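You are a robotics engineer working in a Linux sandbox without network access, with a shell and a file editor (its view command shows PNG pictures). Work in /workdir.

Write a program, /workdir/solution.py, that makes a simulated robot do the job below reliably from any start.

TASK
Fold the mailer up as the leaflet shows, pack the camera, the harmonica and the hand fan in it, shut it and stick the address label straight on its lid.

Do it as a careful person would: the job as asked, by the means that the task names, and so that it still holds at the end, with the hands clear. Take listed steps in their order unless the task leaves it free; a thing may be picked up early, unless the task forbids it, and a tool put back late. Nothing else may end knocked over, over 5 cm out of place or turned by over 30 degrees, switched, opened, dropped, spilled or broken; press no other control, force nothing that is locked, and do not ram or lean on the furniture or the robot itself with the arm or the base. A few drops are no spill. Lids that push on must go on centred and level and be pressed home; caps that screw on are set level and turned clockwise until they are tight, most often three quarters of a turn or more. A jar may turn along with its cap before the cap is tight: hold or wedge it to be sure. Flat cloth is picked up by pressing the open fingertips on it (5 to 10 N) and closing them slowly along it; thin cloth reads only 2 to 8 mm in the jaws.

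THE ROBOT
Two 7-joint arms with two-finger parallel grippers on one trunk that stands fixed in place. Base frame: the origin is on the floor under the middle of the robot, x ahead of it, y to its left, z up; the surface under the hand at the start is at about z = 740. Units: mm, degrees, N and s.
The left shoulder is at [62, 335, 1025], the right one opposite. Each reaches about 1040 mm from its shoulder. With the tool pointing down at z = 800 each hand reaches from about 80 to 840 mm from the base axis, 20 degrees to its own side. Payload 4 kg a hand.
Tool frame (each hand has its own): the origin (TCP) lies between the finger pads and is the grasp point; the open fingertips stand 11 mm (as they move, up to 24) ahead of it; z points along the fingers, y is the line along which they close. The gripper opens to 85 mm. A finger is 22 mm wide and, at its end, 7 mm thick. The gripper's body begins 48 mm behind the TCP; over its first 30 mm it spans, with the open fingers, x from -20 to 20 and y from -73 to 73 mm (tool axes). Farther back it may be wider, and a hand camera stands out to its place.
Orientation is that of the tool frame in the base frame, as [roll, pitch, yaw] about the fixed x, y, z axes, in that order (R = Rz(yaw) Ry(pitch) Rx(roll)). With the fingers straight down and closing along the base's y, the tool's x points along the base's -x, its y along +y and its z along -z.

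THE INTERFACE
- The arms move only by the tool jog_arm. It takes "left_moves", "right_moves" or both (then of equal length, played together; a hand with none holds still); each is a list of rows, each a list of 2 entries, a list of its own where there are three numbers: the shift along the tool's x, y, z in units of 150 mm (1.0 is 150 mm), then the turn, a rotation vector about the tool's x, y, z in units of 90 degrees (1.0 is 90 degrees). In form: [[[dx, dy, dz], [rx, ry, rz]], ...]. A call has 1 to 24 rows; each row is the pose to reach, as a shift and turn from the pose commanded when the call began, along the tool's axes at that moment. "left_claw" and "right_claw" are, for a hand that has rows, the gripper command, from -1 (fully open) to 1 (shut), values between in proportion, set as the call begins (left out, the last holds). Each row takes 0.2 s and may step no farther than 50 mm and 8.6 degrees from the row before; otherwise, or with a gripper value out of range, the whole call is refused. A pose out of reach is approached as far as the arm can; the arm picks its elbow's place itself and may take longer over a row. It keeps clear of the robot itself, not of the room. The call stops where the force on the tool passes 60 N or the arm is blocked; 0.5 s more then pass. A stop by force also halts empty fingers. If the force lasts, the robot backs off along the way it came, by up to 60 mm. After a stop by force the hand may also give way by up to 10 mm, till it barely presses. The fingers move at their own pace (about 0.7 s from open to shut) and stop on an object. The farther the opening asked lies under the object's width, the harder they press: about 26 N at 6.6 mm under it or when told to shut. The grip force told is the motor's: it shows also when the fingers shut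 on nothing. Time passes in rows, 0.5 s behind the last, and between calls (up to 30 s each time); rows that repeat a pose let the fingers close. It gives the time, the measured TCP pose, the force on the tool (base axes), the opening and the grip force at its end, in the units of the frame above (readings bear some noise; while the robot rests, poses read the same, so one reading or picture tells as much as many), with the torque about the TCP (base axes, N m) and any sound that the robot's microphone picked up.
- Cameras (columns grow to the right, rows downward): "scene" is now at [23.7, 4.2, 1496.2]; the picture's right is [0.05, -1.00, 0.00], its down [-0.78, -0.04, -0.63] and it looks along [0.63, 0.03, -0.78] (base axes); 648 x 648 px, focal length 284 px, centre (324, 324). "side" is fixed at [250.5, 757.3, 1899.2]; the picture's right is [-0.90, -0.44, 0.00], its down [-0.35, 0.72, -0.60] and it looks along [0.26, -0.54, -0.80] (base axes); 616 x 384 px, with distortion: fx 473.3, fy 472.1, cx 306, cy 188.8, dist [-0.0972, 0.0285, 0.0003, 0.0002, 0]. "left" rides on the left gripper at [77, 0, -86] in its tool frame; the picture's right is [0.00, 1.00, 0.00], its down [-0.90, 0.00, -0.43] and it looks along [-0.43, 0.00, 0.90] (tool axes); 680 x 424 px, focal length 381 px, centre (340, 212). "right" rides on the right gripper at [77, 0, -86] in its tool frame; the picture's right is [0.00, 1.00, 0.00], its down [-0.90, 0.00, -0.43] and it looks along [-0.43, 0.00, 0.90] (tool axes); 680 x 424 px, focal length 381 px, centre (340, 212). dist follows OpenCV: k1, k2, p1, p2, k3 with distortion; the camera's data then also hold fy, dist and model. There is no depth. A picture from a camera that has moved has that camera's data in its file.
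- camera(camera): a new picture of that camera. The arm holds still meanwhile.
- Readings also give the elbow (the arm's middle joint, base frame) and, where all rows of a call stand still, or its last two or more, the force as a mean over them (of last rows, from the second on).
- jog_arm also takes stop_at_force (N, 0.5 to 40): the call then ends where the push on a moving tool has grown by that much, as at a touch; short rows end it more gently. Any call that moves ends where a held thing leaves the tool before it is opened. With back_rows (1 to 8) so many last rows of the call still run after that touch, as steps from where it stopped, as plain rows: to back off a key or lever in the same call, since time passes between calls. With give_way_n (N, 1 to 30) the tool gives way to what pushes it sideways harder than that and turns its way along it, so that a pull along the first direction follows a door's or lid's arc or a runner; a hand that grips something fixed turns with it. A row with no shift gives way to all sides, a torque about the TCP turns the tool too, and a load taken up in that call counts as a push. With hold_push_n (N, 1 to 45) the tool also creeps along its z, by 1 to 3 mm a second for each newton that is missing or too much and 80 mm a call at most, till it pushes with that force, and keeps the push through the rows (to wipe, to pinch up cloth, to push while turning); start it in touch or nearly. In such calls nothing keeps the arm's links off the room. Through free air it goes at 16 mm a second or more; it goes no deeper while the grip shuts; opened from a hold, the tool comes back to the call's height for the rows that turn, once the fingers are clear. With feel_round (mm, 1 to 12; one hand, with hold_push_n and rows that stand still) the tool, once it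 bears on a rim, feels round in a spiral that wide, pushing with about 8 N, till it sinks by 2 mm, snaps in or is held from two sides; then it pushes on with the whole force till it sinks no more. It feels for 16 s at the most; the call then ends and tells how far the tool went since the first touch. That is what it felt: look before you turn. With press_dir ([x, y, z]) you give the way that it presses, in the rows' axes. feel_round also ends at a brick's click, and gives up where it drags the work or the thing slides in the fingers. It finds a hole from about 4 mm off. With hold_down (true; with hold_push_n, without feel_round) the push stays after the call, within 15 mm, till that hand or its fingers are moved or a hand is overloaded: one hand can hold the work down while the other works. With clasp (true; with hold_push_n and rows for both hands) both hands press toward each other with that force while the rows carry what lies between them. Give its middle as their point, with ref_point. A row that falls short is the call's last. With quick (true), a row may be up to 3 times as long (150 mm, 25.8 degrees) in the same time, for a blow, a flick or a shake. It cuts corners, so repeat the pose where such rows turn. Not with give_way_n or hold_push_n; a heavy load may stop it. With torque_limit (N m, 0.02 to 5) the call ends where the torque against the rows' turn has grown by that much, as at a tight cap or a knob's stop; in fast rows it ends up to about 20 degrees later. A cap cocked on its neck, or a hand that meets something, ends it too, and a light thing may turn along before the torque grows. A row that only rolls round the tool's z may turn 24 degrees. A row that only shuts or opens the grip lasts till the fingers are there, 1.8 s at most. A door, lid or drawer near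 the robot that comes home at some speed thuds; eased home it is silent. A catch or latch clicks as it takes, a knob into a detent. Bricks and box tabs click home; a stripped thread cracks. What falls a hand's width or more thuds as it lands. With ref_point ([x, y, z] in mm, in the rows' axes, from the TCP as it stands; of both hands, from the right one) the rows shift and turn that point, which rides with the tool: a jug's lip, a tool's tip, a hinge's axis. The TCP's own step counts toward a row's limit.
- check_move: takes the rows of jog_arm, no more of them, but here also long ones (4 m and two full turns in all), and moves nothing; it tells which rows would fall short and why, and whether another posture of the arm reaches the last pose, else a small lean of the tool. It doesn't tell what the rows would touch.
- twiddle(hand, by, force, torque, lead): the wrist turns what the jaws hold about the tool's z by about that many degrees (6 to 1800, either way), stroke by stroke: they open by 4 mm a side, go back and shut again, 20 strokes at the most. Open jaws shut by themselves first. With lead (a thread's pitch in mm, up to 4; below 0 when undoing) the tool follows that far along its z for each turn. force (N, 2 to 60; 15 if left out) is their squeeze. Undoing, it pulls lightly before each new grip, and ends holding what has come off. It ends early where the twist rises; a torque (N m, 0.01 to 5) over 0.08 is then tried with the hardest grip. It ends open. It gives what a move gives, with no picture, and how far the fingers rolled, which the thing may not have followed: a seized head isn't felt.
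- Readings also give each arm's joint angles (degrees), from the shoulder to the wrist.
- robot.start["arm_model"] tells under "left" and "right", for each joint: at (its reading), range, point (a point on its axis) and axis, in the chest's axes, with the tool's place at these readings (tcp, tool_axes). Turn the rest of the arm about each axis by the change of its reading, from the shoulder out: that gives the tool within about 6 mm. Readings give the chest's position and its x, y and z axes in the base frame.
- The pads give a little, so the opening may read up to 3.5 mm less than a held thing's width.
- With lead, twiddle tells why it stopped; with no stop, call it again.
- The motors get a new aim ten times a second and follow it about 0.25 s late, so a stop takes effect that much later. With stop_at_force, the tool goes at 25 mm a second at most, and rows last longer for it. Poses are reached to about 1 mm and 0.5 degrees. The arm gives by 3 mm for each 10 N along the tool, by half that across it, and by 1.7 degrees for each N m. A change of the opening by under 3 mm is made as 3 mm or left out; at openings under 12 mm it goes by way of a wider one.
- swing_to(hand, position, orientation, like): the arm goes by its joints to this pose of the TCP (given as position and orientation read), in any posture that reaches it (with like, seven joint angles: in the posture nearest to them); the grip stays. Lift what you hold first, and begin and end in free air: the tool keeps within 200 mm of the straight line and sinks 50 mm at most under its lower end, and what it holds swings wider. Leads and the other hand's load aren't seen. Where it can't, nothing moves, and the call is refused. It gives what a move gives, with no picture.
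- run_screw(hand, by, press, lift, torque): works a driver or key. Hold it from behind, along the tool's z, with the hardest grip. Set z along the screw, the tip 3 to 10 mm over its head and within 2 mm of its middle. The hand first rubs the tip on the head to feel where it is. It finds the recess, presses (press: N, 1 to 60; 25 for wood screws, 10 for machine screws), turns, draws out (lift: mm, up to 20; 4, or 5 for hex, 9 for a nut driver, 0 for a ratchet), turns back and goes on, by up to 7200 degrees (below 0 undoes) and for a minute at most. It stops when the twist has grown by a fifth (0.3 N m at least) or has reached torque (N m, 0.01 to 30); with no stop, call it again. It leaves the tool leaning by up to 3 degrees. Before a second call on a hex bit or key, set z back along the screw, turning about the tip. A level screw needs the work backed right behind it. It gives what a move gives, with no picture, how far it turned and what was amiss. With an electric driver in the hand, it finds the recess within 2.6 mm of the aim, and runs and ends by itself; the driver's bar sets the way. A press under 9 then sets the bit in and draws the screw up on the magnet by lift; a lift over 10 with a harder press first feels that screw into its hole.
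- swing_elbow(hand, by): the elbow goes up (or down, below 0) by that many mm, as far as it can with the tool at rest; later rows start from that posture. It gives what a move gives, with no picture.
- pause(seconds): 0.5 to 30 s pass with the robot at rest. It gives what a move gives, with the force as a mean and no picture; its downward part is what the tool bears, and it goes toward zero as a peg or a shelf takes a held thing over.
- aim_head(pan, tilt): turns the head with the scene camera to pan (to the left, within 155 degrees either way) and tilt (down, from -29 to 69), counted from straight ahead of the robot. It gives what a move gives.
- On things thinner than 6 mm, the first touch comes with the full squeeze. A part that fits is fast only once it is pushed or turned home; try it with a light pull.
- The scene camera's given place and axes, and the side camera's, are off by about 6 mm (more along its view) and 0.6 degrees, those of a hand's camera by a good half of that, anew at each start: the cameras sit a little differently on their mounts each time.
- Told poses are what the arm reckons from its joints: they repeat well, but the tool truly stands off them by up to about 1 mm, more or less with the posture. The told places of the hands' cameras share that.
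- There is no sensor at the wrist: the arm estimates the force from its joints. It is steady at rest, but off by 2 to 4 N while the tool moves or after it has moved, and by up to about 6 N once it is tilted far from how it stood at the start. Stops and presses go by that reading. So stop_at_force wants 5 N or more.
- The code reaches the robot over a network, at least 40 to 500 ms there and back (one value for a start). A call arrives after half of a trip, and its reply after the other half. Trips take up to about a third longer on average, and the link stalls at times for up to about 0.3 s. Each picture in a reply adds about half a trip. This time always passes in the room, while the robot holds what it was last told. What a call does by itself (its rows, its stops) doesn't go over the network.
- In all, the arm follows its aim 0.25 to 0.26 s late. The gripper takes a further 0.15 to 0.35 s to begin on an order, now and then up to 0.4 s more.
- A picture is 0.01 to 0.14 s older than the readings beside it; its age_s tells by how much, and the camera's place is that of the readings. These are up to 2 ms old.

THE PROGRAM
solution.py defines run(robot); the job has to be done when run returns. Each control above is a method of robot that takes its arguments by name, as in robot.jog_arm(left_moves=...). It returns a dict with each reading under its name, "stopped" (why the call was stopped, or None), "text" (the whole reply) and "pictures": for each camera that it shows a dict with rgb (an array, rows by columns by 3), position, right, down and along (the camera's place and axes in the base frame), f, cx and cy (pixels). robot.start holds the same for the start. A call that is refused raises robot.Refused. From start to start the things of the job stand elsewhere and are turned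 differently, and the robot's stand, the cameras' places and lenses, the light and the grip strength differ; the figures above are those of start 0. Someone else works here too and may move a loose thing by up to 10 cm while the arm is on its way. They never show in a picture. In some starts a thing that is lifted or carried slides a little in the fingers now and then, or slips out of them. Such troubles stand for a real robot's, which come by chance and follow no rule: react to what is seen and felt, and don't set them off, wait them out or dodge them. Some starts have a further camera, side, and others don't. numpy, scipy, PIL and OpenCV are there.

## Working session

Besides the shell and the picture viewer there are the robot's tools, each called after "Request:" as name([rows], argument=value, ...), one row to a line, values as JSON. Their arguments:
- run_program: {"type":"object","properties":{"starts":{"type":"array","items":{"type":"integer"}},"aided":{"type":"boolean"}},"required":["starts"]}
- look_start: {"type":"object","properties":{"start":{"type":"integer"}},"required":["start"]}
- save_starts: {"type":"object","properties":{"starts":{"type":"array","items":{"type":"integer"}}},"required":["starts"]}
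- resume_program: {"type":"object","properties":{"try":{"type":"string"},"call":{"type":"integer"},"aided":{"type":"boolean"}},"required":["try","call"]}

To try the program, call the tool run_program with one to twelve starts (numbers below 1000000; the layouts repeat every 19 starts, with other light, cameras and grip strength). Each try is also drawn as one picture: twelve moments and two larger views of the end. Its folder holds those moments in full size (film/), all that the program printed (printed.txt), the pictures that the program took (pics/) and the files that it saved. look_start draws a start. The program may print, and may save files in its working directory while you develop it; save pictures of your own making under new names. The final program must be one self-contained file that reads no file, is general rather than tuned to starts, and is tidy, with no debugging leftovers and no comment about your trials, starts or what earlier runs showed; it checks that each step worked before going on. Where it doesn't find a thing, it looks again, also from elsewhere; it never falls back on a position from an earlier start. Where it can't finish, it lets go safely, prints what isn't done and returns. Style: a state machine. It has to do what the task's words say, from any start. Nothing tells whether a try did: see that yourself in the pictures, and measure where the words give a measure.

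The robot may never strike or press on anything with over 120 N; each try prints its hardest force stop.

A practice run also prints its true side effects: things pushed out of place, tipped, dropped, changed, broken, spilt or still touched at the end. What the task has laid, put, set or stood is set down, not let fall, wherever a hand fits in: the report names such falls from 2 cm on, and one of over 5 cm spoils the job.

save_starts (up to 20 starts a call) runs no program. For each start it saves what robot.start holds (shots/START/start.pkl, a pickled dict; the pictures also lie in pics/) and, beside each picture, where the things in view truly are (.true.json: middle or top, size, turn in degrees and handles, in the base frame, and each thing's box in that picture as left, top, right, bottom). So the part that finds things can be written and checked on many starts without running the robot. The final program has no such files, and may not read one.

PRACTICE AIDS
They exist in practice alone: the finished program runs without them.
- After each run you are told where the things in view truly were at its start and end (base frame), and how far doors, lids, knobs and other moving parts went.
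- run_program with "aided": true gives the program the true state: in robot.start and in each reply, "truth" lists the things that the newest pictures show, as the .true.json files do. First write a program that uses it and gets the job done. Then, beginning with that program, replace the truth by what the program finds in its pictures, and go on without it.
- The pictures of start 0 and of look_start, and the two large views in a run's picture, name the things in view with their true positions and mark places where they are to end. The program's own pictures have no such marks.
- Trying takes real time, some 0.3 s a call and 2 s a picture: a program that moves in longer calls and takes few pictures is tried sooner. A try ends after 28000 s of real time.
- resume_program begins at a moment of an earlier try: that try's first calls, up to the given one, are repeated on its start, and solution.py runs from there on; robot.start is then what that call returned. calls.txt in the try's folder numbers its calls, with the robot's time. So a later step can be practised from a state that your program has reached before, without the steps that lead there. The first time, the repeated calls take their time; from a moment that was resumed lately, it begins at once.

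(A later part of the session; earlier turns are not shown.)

```bash
cd /workdir; sed -n 1,330p src/e_job.py
```

```text
# ---------------------------------------------------------------------------------------------------- the job

# Where each item goes in the box: u, v, the yaw of its length, and the items that it lies on.
PACKING = {"camera": (4, 25, 0, ()), "harmonica": (4, -35, 0, ()), "hand fan": (-8, 0, 90, ("camera", "harmonica"))}
# The v at which the fingers fit round an item that has fallen into the box.
REGRIP = {"camera": 10, "harmonica": -46, "hand fan": 0}


def require(condition, complaint):
    if not condition:
        raise Trouble(complaint)


class Job:
    """What is known of the things, and the action of each state."""

    def __init__(self, robot):
        self.arms = Arms(robot)
        self.eyes = Eyes(self.arms)
        self.mailer = self.label = self.spot = self.bare = self.grasp = self.hold = None
        self.items = {}
        self.locked = {}
        self.rolled, self.brought = set(), set()
        self.holding = {}

    # ---- looking and holding

    def box(self, side=LEFT):
        return Frame.of(self.mailer, side)

    def park(self, *sides, height=150):
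        """Takes hands to their places beside the mailer, from where their cameras see it."""
        arms, x, y = self.arms, self.mailer["x"], self.mailer["y"]
        goals = {side: Frame(x, y, 0, side).pose((-25, 215, 300), 0, 40, 90) for side in sides}
        away = {side: goal for side, goal in goals.items() if np.linalg.norm(goal[0] - arms.aim[side][0]) > 30}
        try:
            arms.travel(away, height, dict.fromkeys(away, 0))
            tangled = list(filter(arms.wound_up, away))
        except OutOfReach:
            tangled = list(away)
        for side in tangled:
            arms.unwind(side)
            arms.travel({side: goals[side]}, 300)

    def look(self, expected=None, hands=None):
        """Brings the mailer's place up to date, and the angles of creases that were worked since the last look."""
        expected = expected or {}
        hands = [side for side in HAND if side not in self.holding] if hands is None else hands
        self.park(*hands)
        views = [self.eyes.view(camera) for camera in ("scene", *(HAND[side] for side in hands))]
        self.mailer, _ = self.eyes.follow(views, {**self.mailer, **expected}, list(expected))
        self.mailer.update(self.locked)

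    def pinch(self, side, what):
        width = self.arms.grip(side, 0)
        self.holding[side] = what
        require(1.5 < width < 5.5, f"the {what} is not in the fingers")

    def let_go(self, side, opening=45, distance=70):
        if self.holding.pop(side, None):
            self.arms.grip(side, opening)
            self.arms.back_off(side, distance)

    def hold_front(self, side, lean=15):
        """Pinches the front wall upright with that hand, which keeps the mailer from sliding."""
        if self.holding.get(side) == "front wall":
            return
        if self.holding.get(-side) == "front wall":
            self.let_go(-side)
            self.look()
        box, v, angle = self.box(side), 55 - (lean - 15) * 0.3, self.mailer["front"]
        self.arms.travel({side: pinch_front(box, v, angle, -10, lean)}, 110, {side: 40})
        self.arms.go(side, pinch_front(box, v, angle, 27, lean), step=15)
        self.pinch(side, "front wall")
        self.arms.go(side, pinch_front(box, v, 90, 27, lean), step=12, swing=5)
        self.mailer["front"] = 90.0

    def press(self, side, u, v, yaw, lean, toward, depth=8, drag=(0, 0, 0)):
        """Holds the flat mailer down with the fingertips, and takes the sideways strain out of the arm."""
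        arms, box = self.arms, self.box(side)
        above, near, down = (box.pose((u, v, z), yaw, lean, toward) for z in (40, 12, -depth))
        arms.travel({side: above}, 100, {side: 0})
        arms.go(side, near, down, step=6)
        strain = (arms.force(side) - box.way(drag)) * [1, 1, 0]
        arms.go(side, (down[0] + 0.5 * strain, down[1]), step=4)
        self.holding[side] = "base"

    def release(self, side):
        self.holding.pop(side)
        self.arms.lift(side, 25, step=12)
        self.arms.back_off(side, 50)

    def slide(self, side, spot):
        """Slides the mailer by the pinched front wall."""
        held = self.arms.aim[side]
        there = carried(held, self.mailer, spot)
        self.arms.go(side, raised(held, 3), raised(there, 3), there, step=12, swing=3)
        self.mailer.update(spot)

    # ---- getting ready

    def search(self, find, sides, last=None, name=None):
        """Looks over the table with the hands' cameras, first where a thing was last seen, till it is found."""
        for side in sides:
            places = [(x, side * y) for y in (330, 120, 520) for x in (540, 750, 400)]
            for x, y in ([(last["x"], last["y"])] if last else []) + places:
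                self.arms.travel({side: watching(side, (x, y, 0), 20 * side, 440)}, 300, {side: 85})
                thing = find(self.table_view(side, name))
                if thing:
                    return thing
            self.arms.travel({side: aside(side)}, 300)
        return None

    def table_view(self, side, name):
        """A view from that hand in which the mailer and the other items are not taken for that item."""
        eyes, view = self.eyes, self.eyes.view(HAND[side])
        if self.mailer:
            view.hide(eyes.silhouette(view, mailer_shape(self.mailer)))
        unmoved = {other: item for other, item in self.items.items() if eyes.likeness(view, item) > 0.4}
        view.hide(eyes.silhouette(view, item_shapes(unmoved, but=name)))
        return view

    def survey(self):
        """Finds the mailer, calibrates the cameras on it, and finds the label and the items."""
        arms, eyes = self.arms, self.eyes
        for side in (RIGHT, LEFT):
            if arms.wound_up(side):
                arms.unwind(side)
            arms.travel({side: aside(side)}, 300)
        views = [eyes.view("scene")]
        mailer = eyes.find_blank(views[0]) or self.search(eyes.find_blank, HAND)
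        require(mailer, "the mailer was not found")
        x, y, _ = Frame.of(mailer).place((60, 0, 0))
        for point, yaw, toward in (((60, 200, 320), 170, 130), ((-60, 200, 320), 10, 90)):
            goals = {side: Frame(min(x, 560), y, 0, side).pose(point, yaw, 35, toward) for side in HAND}
            arms.travel(goals, 300, dict.fromkeys(HAND, 0))
            views += [eyes.view(HAND[side]) for side in HAND]
        self.mailer, found = eyes.calibrate(views, mailer)
        require(found > 0.4, "the views of the mailer do not agree")
        self.label = eyes.find_label(views[0]) or self.search(eyes.find_label, [LEFT])
        require(self.label, "the label was not found")
        self.search(self.spy_items, [RIGHT])
        self.bare = eyes.bare_table(views[0], item_shapes(self.items) + mailer_shape(self.mailer))

    def spy_items(self, view):
        """Notes the items that a view shows, and tells whether all are known."""
        found = {name: self.eyes.find_item(view, name) for name in ITEMS if name not in self.items}
        self.items.update({name: item for name, item in found.items() if item})
        return len(self.items) == len(ITEMS)

    def make_room(self):
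        """Picks the spot to fold the mailer on, and sets aside the items that are in its way."""
        self.spot = choose_spot(self.bare, self.mailer, self.label, self.items)
        for name in in_the_way(self.items, self.mailer, self.spot):
            self.pick(name)
            self.set_aside(name, self.spot, 35)

    # ---- folding the box

    def raise_front(self):
        """Scoops up the front wall, slides the mailer to its spot by it, and creases it."""
        arms, side = self.arms, sliding_hand(self.mailer)
        if self.mailer["front"] > 55:
            self.hold_front(side, lean=0)
        else:
            self.gather_front(side)
        self.park(-side)
        self.slide(side, self.spot)
        self.look({"front": 90.0})
        require(apart(self.mailer, self.spot) < 25, "the mailer did not follow the hand")
        box, held = self.box(side), arms.aim[side]
        angles = [*range(97, 133, 7), *range(124, 67, -8)]
        arms.go(side, *(box.swung(held, (-64, 0, CARD / 2), (0, angle - 90, 0)) for angle in angles))
        self.mailer["front"] = 68.0

    def gather_front(self, side):
        """Gets a finger under the front wall and leads it up into the jaws, while the other hand holds the base."""
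        arms = self.arms
        for _ in range(3):
            box, toward = self.box(side), 90 - max(0, -side * self.mailer["yaw"])
            arms.travel({-side: box.mirrored(-side).pose((35, -20, 40), toward + 90, 42, toward),
                         side: under_front(box, 0, 73, 6.5, height=45)}, 120, {side: 38, -side: 0})
            seen = self.mailer["front"] < 10 and self.eyes.find_blank(self.eyes.view("scene"))
            if not seen or apart(seen, self.mailer) < 6:
                break
            self.mailer = seen
            self.look()
        self.press(-side, 35, -20, toward + 90, 42, toward, depth=9, drag=(4, 0, 0))
        angle = self.mailer["front"]
        if angle < 10:
            arms.go(side, *(under_front(box, 0, 73, 6.5, height=height) for height in (6, -4)), step=6)
            arms.go(side, under_front(box, 0, 60, 6.5, height=-4), *(under_front(box, a, 60, 6.5) for a in (0, 6)),
                    step=3)
            scoop = ((14, 59, 7), (22, 58, 9), (30, 58, 11), (38, 58, 12), (46, 59, 12))
            arms.go(side, *(under_front(box, *key) for key in scoop), step=5)
            arms.go(side, under_front(box, 34, 70, 12), under_front(box, 26, 80, 12), step=15)
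            angle = 17
        arms.grip(side, 60)
        lead = [(angle - 2, 76, 12)] + [(a, np.interp(a, [25, 55], [61, 65]), np.interp(a, [30, 55], [12, 3]))
                                        for a in np.linspace(angle - 2, 55, 5)]
        arms.go(side, *(under_front(box, *key, 60, 15) for key in lead), pinch_front(box, 35, 90), step=6)
        self.pinch(side, "front wall")
        self.mailer["front"] = 90.0
        self.release(-side)
        arms.back_off(-side, 100)

    def raise_back(self):
        """Tips the mailer to get a finger under the lid, and bends the back wall up by the lid."""
        arms = self.arms
        angle = max(17, self.mailer["back"] - 8)
        if angle == 17:
            self.hold_front(LEFT, lean=0)
            box, held = self.box(), arms.aim[LEFT]
            tipped = [box.swung(held, (0, 247, 0), (-roll, 0, 0)) for roll in (5, 10, 14)]
            arms.go(LEFT, *tipped, step=15)
            arms.travel({RIGHT: backed(behind_lid(self.box(RIGHT), angle), 85)}, 120, {RIGHT: 0})
            arms.go(RIGHT, behind_lid(self.box(RIGHT), angle), step=20)
            arms.go(LEFT, *tipped[1::-1], held, step=12)
            self.let_go(LEFT, 40)
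            self.press(LEFT, -10, 20, 0, 22, 140)
            self.look({"back": 17.0}, hands=[])
            box = self.box(RIGHT)
            arms.go(RIGHT, *(behind_lid(box, a) for a in [*range(24, 105, 8), *range(98, 25, -8)]))
            self.release(LEFT)
            angle = 26
        else:
            self.let_go(LEFT)
            arms.travel({RIGHT: behind_lid(self.box(RIGHT), angle, 200)}, 120, {RIGHT: 0})
            arms.go(RIGHT, behind_lid(self.box(RIGHT), angle), step=20)
        self.press(LEFT, -5, 182, 25, 35, 90)
        self.look({"back": angle + 15}, hands=[])
        box = self.box(RIGHT)
        arms.go(RIGHT, *(behind_lid(box, a) for a in [*np.arange(angle + 6, 105, 8), *np.linspace(110, 142, 6)]))
        arms.wait(2.5)
        arms.go(RIGHT, *(behind_lid(box, a) for a in range(134, 49, -6)), behind_lid(box, 48, 200))
        self.release(LEFT)
        self.look({"back": 65.0, "front": 68.0})
        require(self.mailer["back"] > 55, "the back wall does not stay up")

    def set_front(self):
        """Bends the front wall far over, so that it springs back to upright."""
        arms = self.arms
        side = RIGHT if arm_span(RIGHT, behind_front(self.box(RIGHT), 50, 62)) > 252 else LEFT
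        self.press(-side, 28, 0, 0, 40, 95)
        self.look(hands=[])
        box = self.box(side)
        start = min(50, self.mailer["front"] - 15)
        arms.travel({side: box.pose((-90, 190, 130), 180, 10, 120)}, 130, {side: 0})
        arms.travel({side: behind_front(box, start, 62)}, 130)
        arms.go(side, *(behind_front(box, angle) for angle in [*np.arange(start + 12, 143, 8), *range(145, 175, 3)]))
        arms.wait(2)
        arms.go(side, *(behind_front(box, angle) for angle in range(166, 75, -6)), behind_front(box, 76, 110))
        self.release(-side)
        arms.travel({side: box.pose((-40, 260, 150), 120, 30, 90)}, 150)
        self.look({"front": 90.0, ("front_ear", LEFT): -40.0, ("front_ear", RIGHT): -40.0})
        require(self.mailer["front"] > 78, "the front wall does not stay up")

    def fold_ears(self, side):
        """Folds that side's two ears far over, so that they spring back to square."""
        arms = self.arms
        self.hold_front(-side)
        box, wall = self.box(side), self.mailer["back"]
        if self.mailer["back_ear", side] < 60:
            arms.travel({side: backed(behind_back_ear(box, wall, 0, 18), 45)}, 150, {side: 0})
            arms.go(side, behind_back_ear(box, wall, 0, 18), step=20)
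            arms.go(side, *(behind_back_ear(box, wall, angle) for angle in [*range(0, 151, 10), *range(138, 50, -12)]),
                    behind_back_ear(box, wall, 54, 25))
        if self.mailer["front_ear", side] < 60:
            arms.travel({side: behind_front_ear(box, -60)}, 100, {side: 0})
            arms.go(side, *(behind_front_ear(box, angle) for angle in range(-50, 171, 11)))
            arms.wait(2)
            arms.go(side, *(behind_front_ear(box, angle) for angle in range(160, 60, -10)))
            arms.lift(side, 70)
        self.look({("back_ear", side): 80.0, ("front_ear", side): 90.0})
        require(min(self.mailer["back_ear", side], self.mailer["front_ear", side]) > 60, "an ear does not stay in")

    def raise_side(self, side):
        """Tips the mailer to get a finger under that side's wall, and bends it up."""
        arms = self.arms
        if side in self.rolled or self.mailer["outer", side] > 28:
            return
        self.hold_front(-side)
        box, held = self.box(side), arms.aim[-side]
        pivot = 247 if self.mailer["outer", -side] < 15 else 104
        roll = math.degrees(math.asin(118 / (pivot + 247)))
        end = (pivot + 247) * cos(roll) - pivot
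        tipped = [box.swung(held, (0, -pivot, 0), (roll * share, 0, 0)) for share in (0.25, 0.5, 0.75, 1)]
        arms.travel({side: box.pose((0, end + 50, 140), 90, 55, 90)}, 150, {side: 0})
        arms.go(-side, *tipped, step=15, swing=4)
        arms.go(side, box.pose((0, end + 22, 76), 90, 55, 90), box.pose((0, end - 22, 60), 90, 55, 90), step=20)
        arms.move({-side: [*tipped[2::-1], held], side: [behind_side(box, 35)]}, step=8, swing=3)
        arms.go(side, *(behind_side(box, angle) for angle in range(40, 91, 5)))
        arms.wait(1)
        arms.go(side, *(behind_side(box, angle) for angle in range(82, 33, -8)))
        arms.back_off(side, 60)
        self.look({("outer", side): 44.0})
        require(self.mailer["outer", side] > 36, "a side wall does not stay up")

    def hold_lid(self, side):
        """Pinches the lid and pulls the back wall upright by it, pressing the mailer on the table."""
        arms = self.arms
        self.hold_front(-side)
        box, wall = self.box(side), self.mailer["back"]
        resting = {"back": wall, "lid": self.mailer["lid"]}

        def held(angle, sink=0):
            return raised(pinch_lid(box, back=angle, lid=min(0, 82 - angle)), -sink)

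        arms.travel({side: pinch_lid(box, -25, **resting)}, 200, {side: 60})
        arms.go(side, pinch_lid(box, **resting), step=15)
        self.pinch(side, "lid")
        arms.go(side, *(held(angle) for angle in np.linspace(wall, 96, 7)))
        for sink in range(4, 13, 2):
            arms.go(side, held(96, sink))
            if arms.force(side)[2] > 18:
                break
        self.mailer.update(back=87.0, lid=-5.0)
        self.let_go(-side)

    def lock_side(self, side):
        """Rolls that side's inner wall in till its tabs click home; the first while the back wall is held upright."""
        arms = self.arms
        if ("inner", side) in self.locked:
            return
        if ("inner", -side) not in self.locked:
            self.hold_lid(-side)
        else:
            self.hold_front(-side, lean=38)
            if self.holding.get(side) == "lid":
                angles = (-20, -27, -34, -41, -34, -26, -20)
```

```bash
cd /workdir; sed -n 330,832p src/e_job.py | head -c 29000
```

```text
                angles = (-20, -27, -34, -41, -34, -26, -20)
                arms.go(side, *(pinch_lid(self.box(side), back=90, lid=angle) for angle in angles))
                self.let_go(side, 60)
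        self.look({"lid": -12.0, "back": 90.0})
        self.roll_in(side)
        wall = {(panel, side): 90.0 for panel in ("outer", "top", "inner")}
        self.look(wall)
        require(min(self.mailer[crease] for crease in wall) > 70, "an inner wall is not locked")
        self.locked.update({**wall, ("front_ear", side): 90.0, ("back_ear", side): 90.0})
        self.mailer.update(self.locked)

    def roll_in(self, side):
        arms, box = self.arms, self.box(side)

        def behind(bend):
            v = 179.2 + np.interp(bend, [0, 90], [49, 46])
            spot = outside("inner", -20, v, outer=91, top=bend / 2, inner=bend / 2)
            lean, toward = np.interp(bend, [20, 60], [17, 8]), np.interp(bend, [20, 60], [115, 180])
            return box.pose(spot[0], 0, lean, toward, (0, -35.3, tip_reach(56)))

        def astride(opening, rock, depth):
            lean, toward = math.hypot(8, rock), 180 + math.degrees(math.atan2(rock, 8))
            return box.pose((-20, 105, 70), 0, lean, toward, (0, opening / 2, tip_reach(opening) - depth))

        def spanning(bend, outer):
            """The pose and the opening with one finger on the inner wall's face and the other outside, at that v."""
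            radius = np.interp(bend, [0, 90], [42, 33])
            v, z = 96.3 - radius * cos(bend) - 1.5 * sin(bend), 72.1 - radius * sin(bend) + 1.5 * cos(bend)
            return box.pose((-20, v, z), 0, 8, 180, (0, (v - outer) / 2, tip_reach(outer - v))), outer - v

        if side in self.rolled:
            pose, opening = spanning(14, 112)
            way = [box.swung(box.swung(pose, (-20, 0, 60), (0, tilt / 3, 0)), (0, 103.2, 0), (-tilt, 0, 0))
                   for tilt in range(56, -1, -7)]
            arms.travel({side: backed(way[0], 60)}, 150, {side: opening})
            arms.go(side, *way, step=10)
        else:
            start = behind_side(box, np.clip(self.mailer["outer", side] - 9, 10, 33))
            arms.travel({side: backed(start, 50)}, 150, {side: 0})
            arms.go(side, start, step=25)
            arms.go(side, *(behind_side(box, angle) for angle in range(40, 91, 5)),
                    *(behind_side(box, 90, yaw) for yaw in range(82, -1, -8)))
            arms.grip(side, 56)
            arms.go(side, *(behind(bend) for bend in range(30, 91, 10)), step=8)
            self.rolled.add(side)
        self.mailer.update({("outer", side): 50.0, ("top", side): 50.0, ("inner", side): 30.0})
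        for pose, opening in map(spanning, (14, 28, 40, 52), (112, 107, 105.5, 105.5)):
            arms.go(side, pose, grip=opening, step=4)
            require(arms.force(side)[2] < 22, "an inner wall jams")
        arms.go(side, astride(39, 5, 40), grip=39, step=4, swing=3)
        arms.go(side, astride(28, 5, 38), grip=28, step=1)
        clicks = arms.clicks
        for opening, pull in ((18, 6), (14, 2), (14, 2)):
            if self.holding[-side] == "lid":
                arms.shift(-side, box.way((-pull, 0, 0)), step=3)
            arms.go(side, astride(opening, 5, 35), grip=opening, step=1)
            arms.go(side, astride(opening, 24, 26), step=1.5, swing=2)
            arms.go(side, astride(opening, opening - 11, 40), step=1, swing=1.3)
            if arms.clicks >= clicks + 2:
                break
        arms.grip(side, 40)
        arms.back_off(side, 70)

    def seat_walls(self):
        """Squares the box to the robot and presses the tops of both side walls home."""
        arms = self.arms
        self.hold_front(LEFT)
        self.slide(LEFT, closing_spot(self.spot, self.label))
        self.let_go(LEFT)
        self.look()
        for side in HAND:
            above, near, down = (self.box(side).pose((0, 99, z), 0, 0, 90) for z in (120, 76, 61))
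            arms.travel({side: above}, 120, {side: 0})
            arms.go(side, near, step=20)
            arms.go(side, down, step=4)
            require(arms.force(side)[2] > 10, "a side wall was not pressed home")
            arms.go(side, above)
            self.park(side)
        self.locked.update(front=90.0, back=90.0)
        self.look({"lid": -15.0})

    # ---- packing

    def pick(self, name):
        """Grips an item on the table with the right hand, following it if it is moved, and making room round it."""
        arms, eyes, drags = self.arms, self.eyes, 0
        item = self.items.get(name)
        for _ in range(9):
            for find in (partial(eyes.find_item, name=name, least=least) for least in (0.76, 0.6)):
                item = item or self.search(find, [RIGHT], self.items.get(name), name)
            require(item, f"the {name} was not found")
            arms.travel({RIGHT: watching(RIGHT, (item["x"], item["y"], 0), gripping_yaw(item), 260)}, 110, {RIGHT: 85})
            view = self.table_view(RIGHT, name)
            self.items[name], item = item, eyes.find_item(view, name, item)
            if not item or apart(item, self.items[name], 180) > 15:
                continue
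            self.items[name], self.grasp = item, gripping(item, gripping_yaw(item))
            shift = way_out(eyes.bare_table(view, item_shape(item)), self.mailer, item)
            arms.go(RIGHT, raised(self.grasp, 65), raised(self.grasp, 40), grip=wide_of(item))
            if not eyes.stays(self.table_view(RIGHT, name), item):
                continue
            if shift is None or drags == 2:
                break
            self.drag(item, shift)
            item, drags = shifted(item, shift), drags + 1
        else:
            raise Trouble(f"the {name} does not stay where it was seen")
        self.take(name)

    def see_fallen(self, name, v):
        """Looks straight down for an item, from so far to the left: into the box, or on the table to its right."""
        box = self.box(RIGHT)
        length, width, middle, floor = (124, 190, 0, self.floor_for(name)) if abs(v) < 95 else (200, 210, 215, 0)
        self.arms.travel({RIGHT: box.pose((-10, -v, 0), 90, 25, 90, LENS + 280 * SIGHT)}, 140, {RIGHT: 85})
        area, yaw = box.place(cuboid(length, width, 0, 0) + [0, middle, 0]), box.yaw + PACKING[name][2]
        return self.eyes.find_fallen(self.eyes.view("right"), name, area, floor, yaw, item_shapes(self.items, name))

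    def drag(self, item, shift):
        """Presses the right fingertips on an item's top and drags it along, a little farther as the arm gives."""
        arms, x, y, yaw = self.arms, item["x"], item["y"], wrap(item["yaw"] + 225, 180) - 135
        below = ROOM.pose((x, y, 5), yaw, 8, azimuth(shift))
        if not 340 < arm_span(RIGHT, below) < 650:
            below = over(RIGHT, (x, y, 24), yaw, (0, 0, TIP[2] - 22), 650)
        arms.travel({RIGHT: raised(below, 85)}, 110, {RIGHT: 0})
        require(arms.go(RIGHT, below, step=5, stop_at_force=6), "the fingers met nothing to drag")
        with suppress(OutOfReach):
            arms.shift(RIGHT, shift * (1 + 4 / np.linalg.norm(shift)), step=6, hold_push_n=8)
        arms.lift(RIGHT, 30, step=10)

    def pick_inside(self, name):
        """Grips an item that fell into the box, once the fingers fit round it, and tells whether there was one."""
        box, (u, _, yaw, _), v = self.box(), PACKING[name], REGRIP[name]
        place = Frame(*box.place((u, v, 0))[:2], box.yaw + yaw)
        for _ in range(5):
            item = self.see_fallen(name, v)
            if not item:
                return False
            along, across, _ = place.local(Frame.of(item).origin)
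            if abs(across) < 5 and abs(along) < 25:
                upright = raised(gripping(item, wrap(item["yaw"] + yaw, 180) - yaw), abs(v) / 20)
                self.items[name], self.grasp = item, box.swung(upright, (u, v, item["floor"] + 8), (v / 6, 0, 0))
                self.arms.travel({RIGHT: backed(self.grasp, 30)}, 110, {RIGHT: item["width"] + 14})
                self.take(name)
                return True
            self.drag(item, place.way((np.clip(along, -10, 10) - along, -across, 0)))
        raise Trouble(f"the {name} does not come to its place in the box")

    def clear_wall(self, name):
        """Tells whether an item lies to the right of the box, and drags it to where the fingers fit round it."""
        item = self.see_fallen(name, -190)
        if item:
            nearest = self.box().local(item_shape(item)[0])[:, 1].max()
            distance = max(0, nearest + 175)
            if distance > 10:
                self.drag(item, self.box().way((0, -distance, 0)))
            self.items[name] = {**item, "y": item["y"] - distance}
        return bool(item)

    def take(self, name):
        arms, item = self.arms, self.items[name]
        require(not arms.go(RIGHT, self.grasp, step=10, stop_at_force=14), f"the fingers came down on the {name}")
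        width = arms.grip(RIGHT, 0)
        item.update(min(ITEMS[name], key=lambda size: abs(size["width"] - width)), taper=item["taper"])
        self.holding[RIGHT] = name
        require(self.has(name), f"the {name} is not in the fingers")

    def has(self, name):
        """Whether the fingers stand as far apart as that item is wide, or the label thick."""
        if name == "label":
            return 0.15 < self.arms.opening(LEFT) < 1.5
        return abs(self.arms.opening(RIGHT) - self.items[name]["width"]) < 6

    def set_down(self, name, pose, margin):
        """Lowers an item till it bears, at about that pose, and opens the fingers by a margin."""
        arms = self.arms
        arms.go(RIGHT, raised(pose, 14), step=20, carrying=True)
        arms.go(RIGHT, raised(pose, -6), step=4, carrying=True, stop_at_force=7)
        require(self.has(name), f"the {name} slipped from the fingers")
        require(arms.pose(RIGHT)[0][2] < pose[0][2] + 8, f"the {name} does not go all the way down")
        arms.grip(RIGHT, arms.opening(RIGHT) + margin)
        self.holding.pop(RIGHT, None)

    def floor_for(self, name):
        return CARD + max((self.items[other]["height"] for other in PACKING[name][3]), default=0)

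    def set_aside(self, name, spot, height):
        """Carries the held item at a height to a free place on the table."""
        item, grasp = self.items[name], self.grasp
        x, y = free_place(self.bare, self.mailer, spot, self.items, name)
        goal = grasp[0] + [x - item["x"], y - item["y"], 0], grasp[1]
        self.arms.go(RIGHT, raised(grasp, height), raised(goal, height), step=25, carrying=True)
        self.set_down(name, goal, 30)
        self.arms.lift(RIGHT, 100)
        item.update(x=x, y=y)

    def way_in(self, name):
        """The poses that take the held item in over the right wall, in front of the lid's wing, and to its place."""
        box, item, (position, axes), (u, v, yaw, _) = self.box(RIGHT), self.items[name], self.grasp, PACKING[name]
        reach, lean = tip_reach(item["width"]), math.degrees(math.atan2(axes[2, 0], -axes[2, 2]))
        clearance = position[2] + reach * axes[2, 2] - TABLE - item["floor"]
        points = [(u - 20, 250, 105), (u - 10, -v, 105), (u, -v, 80), (u, -v, self.floor_for(name))]
        return [box.pose(np.add(point, clearance * UP), yaw, lean, yaw, (0, 0, reach)) for point in points]

    def note_place(self, name, u, v, floor):
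        x, y, _ = self.box().place((u, v, 0))
        self.items[name].update(x=x, y=y, yaw=self.mailer["yaw"] + PACKING[name][2], floor=floor)

    def retrieve(self, name):
        """Gets an item that fell in or beside the box on the open table, where it can be gripped afresh."""
        if self.clear_wall(name) or not self.pick_inside(name):
            return
        gate, *above, _ = self.way_in(name)
        self.arms.lift(RIGHT, 50, carrying=True)
        self.arms.go(RIGHT, *above[::-1], gate, carrying=True)
        self.grasp = raised(gate, -105)
        self.note_place(name, PACKING[name][0] - 20, -250, 0)
        self.set_aside(name, self.mailer, 105)

    def pack(self, name):
        arms = self.arms
        if name in self.brought:
            self.retrieve(name)
        self.pick(name)
        self.brought.discard(name)
        gate, *above, place = self.way_in(name)
        arms.lift(RIGHT, 50, carrying=True)
        arms.travel({RIGHT: gate}, 80, carrying=True)
        self.brought.add(name)
        arms.go(RIGHT, *above, carrying=True)
        self.set_down(name, place, 9)
        self.note_place(name, *PACKING[name][:2], self.floor_for(name))
        arms.go(RIGHT, *above[::-1], gate)
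        self.look()

    # ---- shutting

    def hold_flap(self, side):
        """Pinches the tuck flap, stands the lid upright by it and presses the box on the table."""
        if self.holding.get(side) == "tuck flap":
            return
        arms = self.arms
        if -side in self.holding:
            self.let_go(-side, 60)
            self.park(-side, height=300)
            self.look({"lid": -8.0})
        box, lid, flap = self.box(side), self.mailer["lid"], self.mailer["flap"]
        arms.travel({side: pinch_flap(box, lid, flap, depth=-15)}, 300, {side: 70})
        arms.go(side, pinch_flap(box, lid, flap), step=15)
        self.pinch(side, "tuck flap")
        arms.go(side, *(pinch_flap(box, lid * share, flap * share) for share in np.linspace(1, 0, 4)))
        for _ in range(4):
            arms.lift(side, -2)
            if arms.force(side)[2] > 8:
                break
        self.mailer.update(lid=0.0, flap=0.0)

    def fold_wing(self, side):
        """Folds that side's wing far over, so that it springs back to square."""
        arms = self.arms
        self.hold_flap(-side)
        box = self.box(side)

        def push(angle, gap=0):
            spot = outside("wing", 208, 137, back=90, wing=angle)
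            return box.touch(spot, 25, 60, np.interp(angle, [40, 165], [85, 125]), gap)

        arms.travel({side: backed(push(0, 16), 45)}, 150, {side: 0})
        arms.go(side, push(0, 16), step=20)
        arms.go(side, *(push(angle) for angle in range(0, 171, 10)))
        arms.wait(2)
        arms.go(side, *(push(angle) for angle in range(160, 60, -10)))
        arms.back_off(side, 80)
        self.look({("wing", side): 95.0})
        require(self.mailer["wing", side] > 84, "a wing does not stay in")

    def fold_flap(self):
        side = next(iter(self.holding), RIGHT)
        self.hold_flap(side)
        box = self.box(side)
        self.arms.go(side, *(pinch_flap(box, -flap / 4, flap) for flap in [*range(0, 101, 10), *range(90, 45, -10)]))
        self.let_go(side, 40, distance=50)
        self.arms.go(side, *(pinch_flap(box, -flap / 4, flap, depth=-35) for flap in range(50, -1, -10)))
        self.park(side, height=300)
        self.look({"flap": 45.0, "lid": -10.0})
        require(self.mailer["flap"] > 25, "the tuck flap does not stay folded")

    def shut_lid(self):
        """The open left hand spans flap and lid and leads them in, against a right finger behind the back wall."""
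        arms, box, opening = self.arms, self.box(), 68
        near_tip = (0, opening / 2, tip_reach(opening))
        lid, flap = self.mailer["lid"], self.mailer["flap"]

        def stop(gap):
            return self.box(RIGHT).touch(outside("back", 112, 0, back=90), 90, 60, 62, gap)

        def span(lid, flap, radius=47, gap=0):
            spot, normal = outside("flap", 257.3 + radius, 0, back=90, lid=lid, flap=flap)
            spot = spot + gap * normal
            on_lid, lid_normal = outside("lid", 200, 0, back=90, lid=lid)
            far_tips = {lean: spot + opening * np.array([cos(lean), 0, sin(lean)]) for lean in range(40)}
            clear = (lean for lean, tip in far_tips.items() if (tip - on_lid) @ lid_normal > 0)
            return box.pose(spot, 90, next(clear, 0) if lid > 35 else 0, 180, near_tip)

        def on_top(z, u=-75):
            return box.pose((u, 0, z), 90, 0, 180, near_tip)

        arms.travel({RIGHT: backed(stop(25), 170)}, 120, {RIGHT: 0})
        arms.go(RIGHT, stop(25))
        arms.travel({LEFT: span(lid, flap, 40, 25)}, 290, {LEFT: opening})
        arms.go(LEFT, span(lid, flap, 40), step=10)
        arms.go(LEFT, *(span(*key) for key in np.linspace((lid, flap, 40), (25, 62, 45), 9)))
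        arms.go(RIGHT, stop(6), stop(-1), step=6)
        arms.go(LEFT, *(span(*key) for key in np.linspace((25, 62), (45, 95), 9)))
        arms.go(LEFT, *(span(*key) for key in np.linspace((45, 95), (52, 115), 6)))
        arms.go(LEFT, span(56, 114), span(60, 112), span(64, 110))
        arms.go(LEFT, span(68, 107, 39), span(72, 104, 31), span(76, 101, 23))
        arms.go(LEFT, on_top(88, -70), on_top(80), on_top(70), step=3)
        arms.move({LEFT: [on_top(90)], RIGHT: [stop(25)]}, step=4)
        arms.move({LEFT: [on_top(180)], RIGHT: [backed(stop(25), 150)]})
        self.look({"lid": 90.0, "flap": 90.0})
        require(self.mailer["lid"] > 79 and self.mailer["flap"] > 70, "the lid does not stay shut")
        self.mailer.update(lid=90.0, flap=90.0)

    # ---- labelling

    def peel_label(self):
        """Pinches a corner of the label's free edge, folds it up and peels the label off its feeder from there."""
        arms, eyes = self.arms, self.eyes
        if LEFT in self.holding:
            return
        for _ in range(4):
            above = watching(LEFT, (self.label["x"], self.label["y"], FEEDER_TOP), 20, 250)
            arms.travel({LEFT: above}, 200, {LEFT: 85})
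            seen = eyes.find_label(eyes.view("left")) or self.search(eyes.find_label, [LEFT], self.label)
            require(seen, "the label was not found")
            moved, self.label = apart(seen, self.label), seen
            if moved < 15:
                break
        feeder = Frame.of(self.label)
        require(np.linalg.norm(feeder.origin - self.box().origin) > 160, "the label is not on its feeder")
        slant, steepest = peeling_angles(feeder)
        for depth in (19, 14, 9):
            along = LABEL[0] / 2 - depth + 11 * sin(slant)
            astride = pinch_tab(feeder, (-along - 1, 24, FEEDER_TOP + 1), 12, slant)
            arms.travel({LEFT: backed(astride, 55)}, 170 if depth == 19 else 0, {LEFT: 22})
            if not arms.go(LEFT, astride, step=12, stop_at_force=7):
                break
        else:
            raise Trouble("the fingers met the feeder")
        arms.grip(LEFT, 0)
        require(self.has("label"), "the label is not in the fingers")
        self.holding[LEFT], self.grasp, self.hold = "label", astride, {"along": along, "across": 24.0, "slant": slant}

        def at(middle, tab):
            back, up = (30 * part(middle) + (along - 15) * part(tab) for part in (cos, sin))
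            return pinch_tab(feeder, (15 - back, 24, FEEDER_TOP + up), min(tab, steepest), slant)

        arms.go(LEFT, *(at(0, tab) for tab in range(20, 91, 10)), carrying=True)
        arms.go(LEFT, *(at(middle, 90) for middle in (5, 10, 20, 35, 50, 65)), step=3, carrying=True)
        arms.go(LEFT, raised(at(65, 90), 65), step=3, carrying=True)
        require(self.has("label"), "the label slipped from the fingers")

    def on_label(self, height):
        """The edges of the spread right fingertips over the far part of the label, leaning away from the left hand."""
        return self.box(RIGHT).pose((34, 15, LID_TOP + height), 0, 20, 0, (-11, 0, tip_reach(44)))

    def see_label(self, cameras, flat):
        """Where the label lies on the lid, going by so much of its length from its far edge."""
        views = [self.eyes.view(camera) for camera in cameras]
        label = {"flat": flat, **{name: self.mailer[name] for name in ("x", "y", "yaw")}}
        label, found = self.eyes.fit(views, "label on card", label_shape, label, {"x": 15, "y": 15, "yaw": 8})
        require(found > 0.3, "the label is not seen on the lid")
        return label

    def lay_label(self):
        """Lays the label's far half on the lid, turns it till it lies straight there, and holds it down."""
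        arms, box, hold = self.arms, self.box(), self.hold

        def leaning(slack, angle, slope):
            """The label leans on its far edge at an angle and sags by some slack, with the pinched part at a slope."""
            chord = hold["along"] + LABEL[0] / 2 - slack
            point = (LABEL[0] / 2 - chord * cos(angle), hold["across"], LID_TOP + chord * sin(angle))
            return pinch_tab(box, point, slope, hold["slant"])

        self.park(RIGHT)
        arms.go(LEFT, pinch_tab(box, (10, 24, 200), 90, hold["slant"]), step=25, carrying=True)
        arms.go(LEFT, raised(leaning(0, 63, 56), 25), step=15, carrying=True)
        keys = ((-2, 63, 56), (-1, 52, 60), (3, 44, 72), (9, 38, 82), (17, 30, 90))
        arms.go(LEFT, *(leaning(*key) for key in keys), step=3)
        for _ in range(4):
            label = self.see_label(["right"], 24)
            if abs(label["yaw"] - self.mailer["yaw"]) < 1 and apart(label, self.mailer) < 7:
                break
            arms.go(LEFT, carried(arms.aim[LEFT], label, self.mailer), step=3, swing=2)
        arms.travel({RIGHT: self.on_label(35)}, 150, {RIGHT: 44})
        arms.go(RIGHT, self.on_label(14), self.on_label(-10), step=4)
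        require(arms.force(RIGHT)[2] > 6, "the label is not held down")

    def press_label(self):
        """Lets the label slide off the fingers lengthwise and presses it down all over."""
        arms = self.arms
        if self.holding.pop(LEFT, None):
            arms.grip(LEFT, 12)
            arms.shift(LEFT, self.box().way((-35, 0, 0)), step=4)
            arms.back_off(LEFT, 60, step=20)
            self.park(LEFT, height=200)
            arms.lift(RIGHT, 35, step=10)
        self.look({"lid": 90.0})
        label = Frame.of(self.see_label(CAMERAS, LABEL[0]))
        arms.travel({RIGHT: label.pose((34, 0, LID_TOP + 30))}, 120, {RIGHT: 0})
        for u in (34, 12, -12, -34):
            depth = 6 + (34 - u) / 30
            heights = (12, 2, -depth, -depth, -depth, 12)
            for row in ((0, 21, 42), (-21, -42)):
                arms.go(RIGHT, *(label.pose((u, v, LID_TOP + height)) for v in row for height in heights))
        arms.lift(RIGHT, 60)
        self.look({"lid": 90.0})
        require(self.mailer["lid"] > 79, "the lid does not stay shut")
        require(abs(self.see_label(CAMERAS, LABEL[0])["yaw"] - self.mailer["yaw"]) < 6, "the label is not straight")

    # ---- trouble

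    def put_back(self, side, name):
        """Takes an item or the label back to where it was picked up."""
        self.arms.travel({side: raised(self.grasp, 35)}, 115 if name in ITEMS else 200, carrying=True)
        if name in ITEMS:
            self.set_down(name, self.grasp, 30)
        else:
            self.arms.go(side, raised(self.grasp, 5), step=10)

    def recover(self, for_good):
        """Lets go, draws the hands clear and looks at the mailer anew. The label is kept for another try."""
        arms = self.arms
        arms.aim = {side: arms.pose(side) for side in HAND}
        for side in HAND:
            held = self.holding.pop(side, "base")
            if held in (*ITEMS, "label") and self.has(held):
                if held == "label" and not for_good:
                    self.holding[side] = held
                    arms.lift(side, 50, step=10)
                    continue
                with suppress(Trouble):
                    self.put_back(side, held)
            if held != "base":
                arms.grip(side, min(85, arms.opening(side) + 30))
            arms.back_off(side, 70, step=20)
        for side in HAND:
            if side not in self.holding:
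                arms.unwind(side)
        if self.mailer:
            self.look({name: self.mailer[name] for name in FOLDS if name not in self.locked})


# Each state's action, what it is applied to, and the state that follows once its check is passed.
STATES = {
    "find the things": (Job.survey, (), "make room"),
    "make room": (Job.make_room, (), "raise the front wall"),
    "raise the front wall": (Job.raise_front, (), "raise the back wall"),
    "raise the back wall": (Job.raise_back, (), "set the front wall upright"),
    "set the front wall upright": (Job.set_front, (), "fold the right ears in"),
    "fold the right ears in": (Job.fold_ears, (RIGHT,), "fold the left ears in"),
    "fold the left ears in": (Job.fold_ears, (LEFT,), "raise the left wall"),
    "raise the left wall": (Job.raise_side, (LEFT,), "raise the right wall"),
    "raise the right wall": (Job.raise_side, (RIGHT,), "lock the left wall"),
    "lock the left wall": (Job.lock_side, (LEFT,), "lock the right wall"),
    "lock the right wall": (Job.lock_side, (RIGHT,), "press the walls home"),
    "press the walls home": (Job.seat_walls, (), "pack the camera"),
    "pack the camera": (Job.pack, ("camera",), "pack the harmonica"),
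    "pack the harmonica": (Job.pack, ("harmonica",), "pack the hand fan"),
    "pack the hand fan": (Job.pack, ("hand fan",), "fold the right wing"),
    "fold the right wing": (Job.fold_wing, (RIGHT,), "fold the left wing"),
    "fold the left wing": (Job.fold_wing, (LEFT,), "fold the tuck flap"),
    "fold the tuck flap": (Job.fold_flap, (), "shut the lid"),
    "shut the lid": (Job.shut_lid, (), "peel the label"),
    "peel the label": (Job.peel_label, (), "lay the label on"),
    "lay the label on": (Job.lay_label, (), "press the label down"),
    "press the label down": (Job.press_label, (), None),
}
# The state to go back to after trouble, where that is not the same one.
FALLBACKS = {"lock the left wall": "raise the left wall", "lock the right wall": "raise the right wall",
             "lay the label on": "peel the label"}
TRIES = 6


def run(robot):
    job, state, failures = Job(robot), next(iter(STATES)), Counter()
    while state:
        action, arguments, following = STATES[state]
        try:
            action(job, *arguments)
            state = following
        except Trouble as trouble:
            failures[state] += 1
            for_good = failures[state] == TRIES
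            for _ in range(2):
                with suppress(Trouble):
                    job.recover(for_good)
                    break
            if for_good:
                undone = list(STATES)[list(STATES).index(state):]
                print(f"Stopped because {trouble}. Not done: {', '.join(undone)}.")
                return
            state = FALLBACKS.get(state, state)
```

View /workdir/runs/131_start2016/film.png

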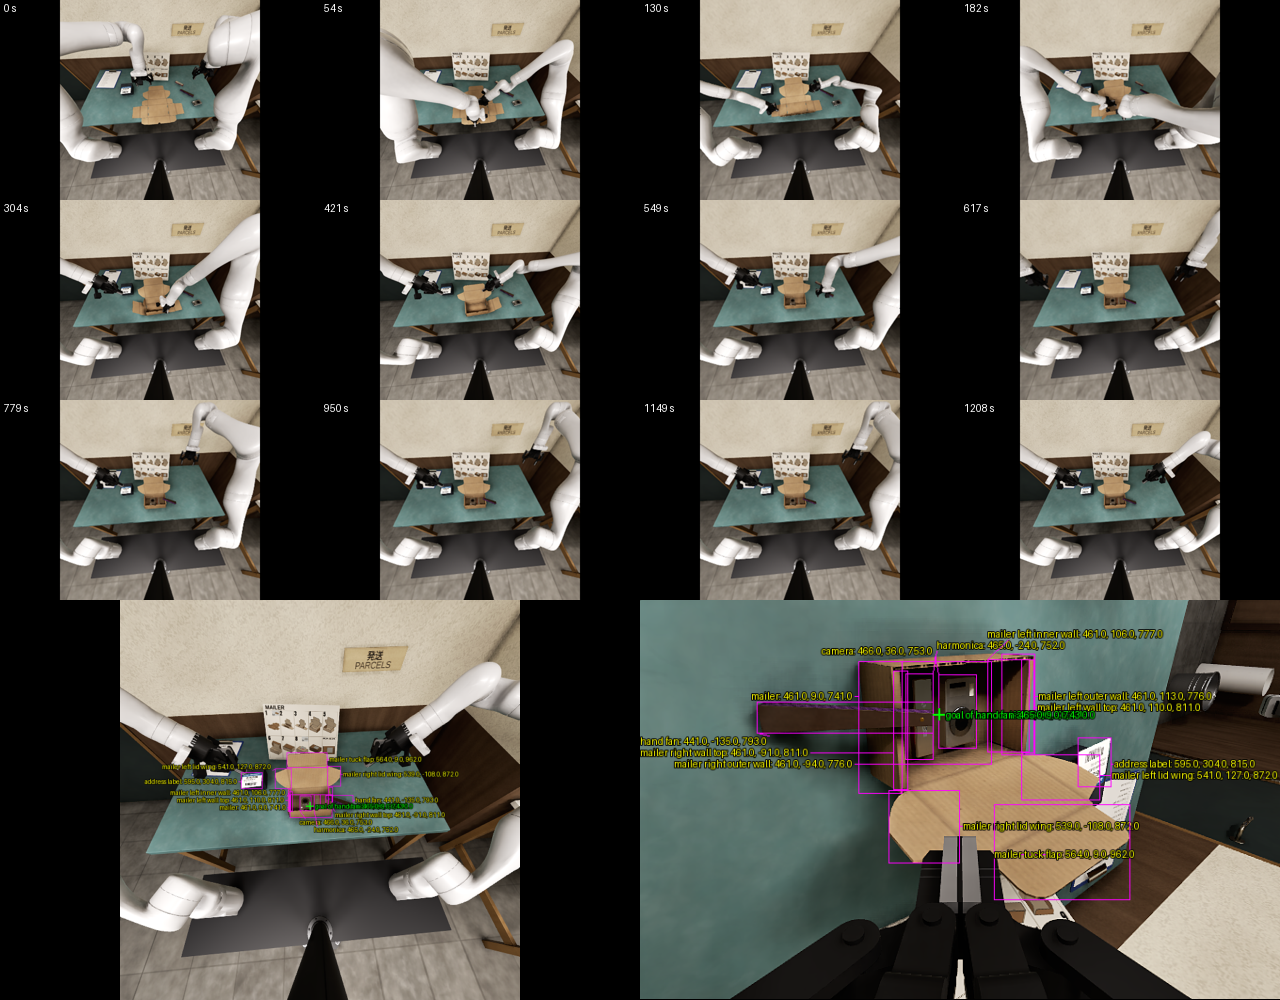

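```bash
cd /workdir; sed -n 265,305p runs/131_start2016/calls.txt | cut -c1-170; ls runs/131_start2016/pics | grep png | sed -n 60,120p | tr '\n' ' '
```

```text
265 584.0 s camera
266 584.5 s camera
267 585.0 s camera
268 591.2 s jog_arm
269 591.5 s camera
270 593.2 s jog_arm
271 593.5 s camera
272 596.1 s jog_arm
273 598.1 s jog_arm
274 599.3 s jog_arm
275 601.5 s jog_arm
276 603.1 s jog_arm
277 604.8 s jog_arm
278 606.1 s jog_arm
279 607.8 s jog_arm
280 611.0 s jog_arm
281 612.3 s swing_to
282 613.8 s jog_arm
283 617.4 s jog_arm
284 618.4 s swing_to
285 619.9 s jog_arm
286 622.9 s jog_arm
287 623.4 s camera
288 623.9 s camera
289 624.4 s camera
290 630.3 s jog_arm
291 630.6 s camera
292 635.4 s jog_arm
293 638.9 s jog_arm
294 642.1 s jog_arm
295 644.1 s jog_arm
296 645.8 s jog_arm
297 647.2 s jog_arm
298 648.6 s jog_arm
299 652.3 s jog_arm
300 652.6 s camera
301 656.6 s jog_arm
302 656.9 s camera
303 659.1 s jog_arm
304 659.5 s camera
305 662.2 s jog_arm
302_right.png 304_right.png 306_right.png 323_scene.png 324_left.png 325_right.png 327_right.png 336_right.png 339_right.png 341_right.png 343_right.png 345_right.png 347_right.png 349_right.png 351_right.png 353_right.png 355_right.png 357_right.png 361_right.png 363_right.png 365_right.png 367_right.png 369_right.png 371_right.png 373_right.png 375_right.png 377_right.png 379_right.png 391_scene.png 392_left.png 393_right.png 395_right.png 404_right.png 406_right.png 408_right.png 410_right.png 413_right.png 415_right.png 417_right.png 419_right.png 421_right.png 423_right.png 425_right.png 428_right.png 430_right.png 432_right.png 434_right.png 436_right.png 439_right.png 441_right.png 443_right.png 445_right.png 447_right.png 458_scene.png 459_left.png 460_right.png 462_right.png 471_right.png 473_right.png 475_right.png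 477_right.png 
```

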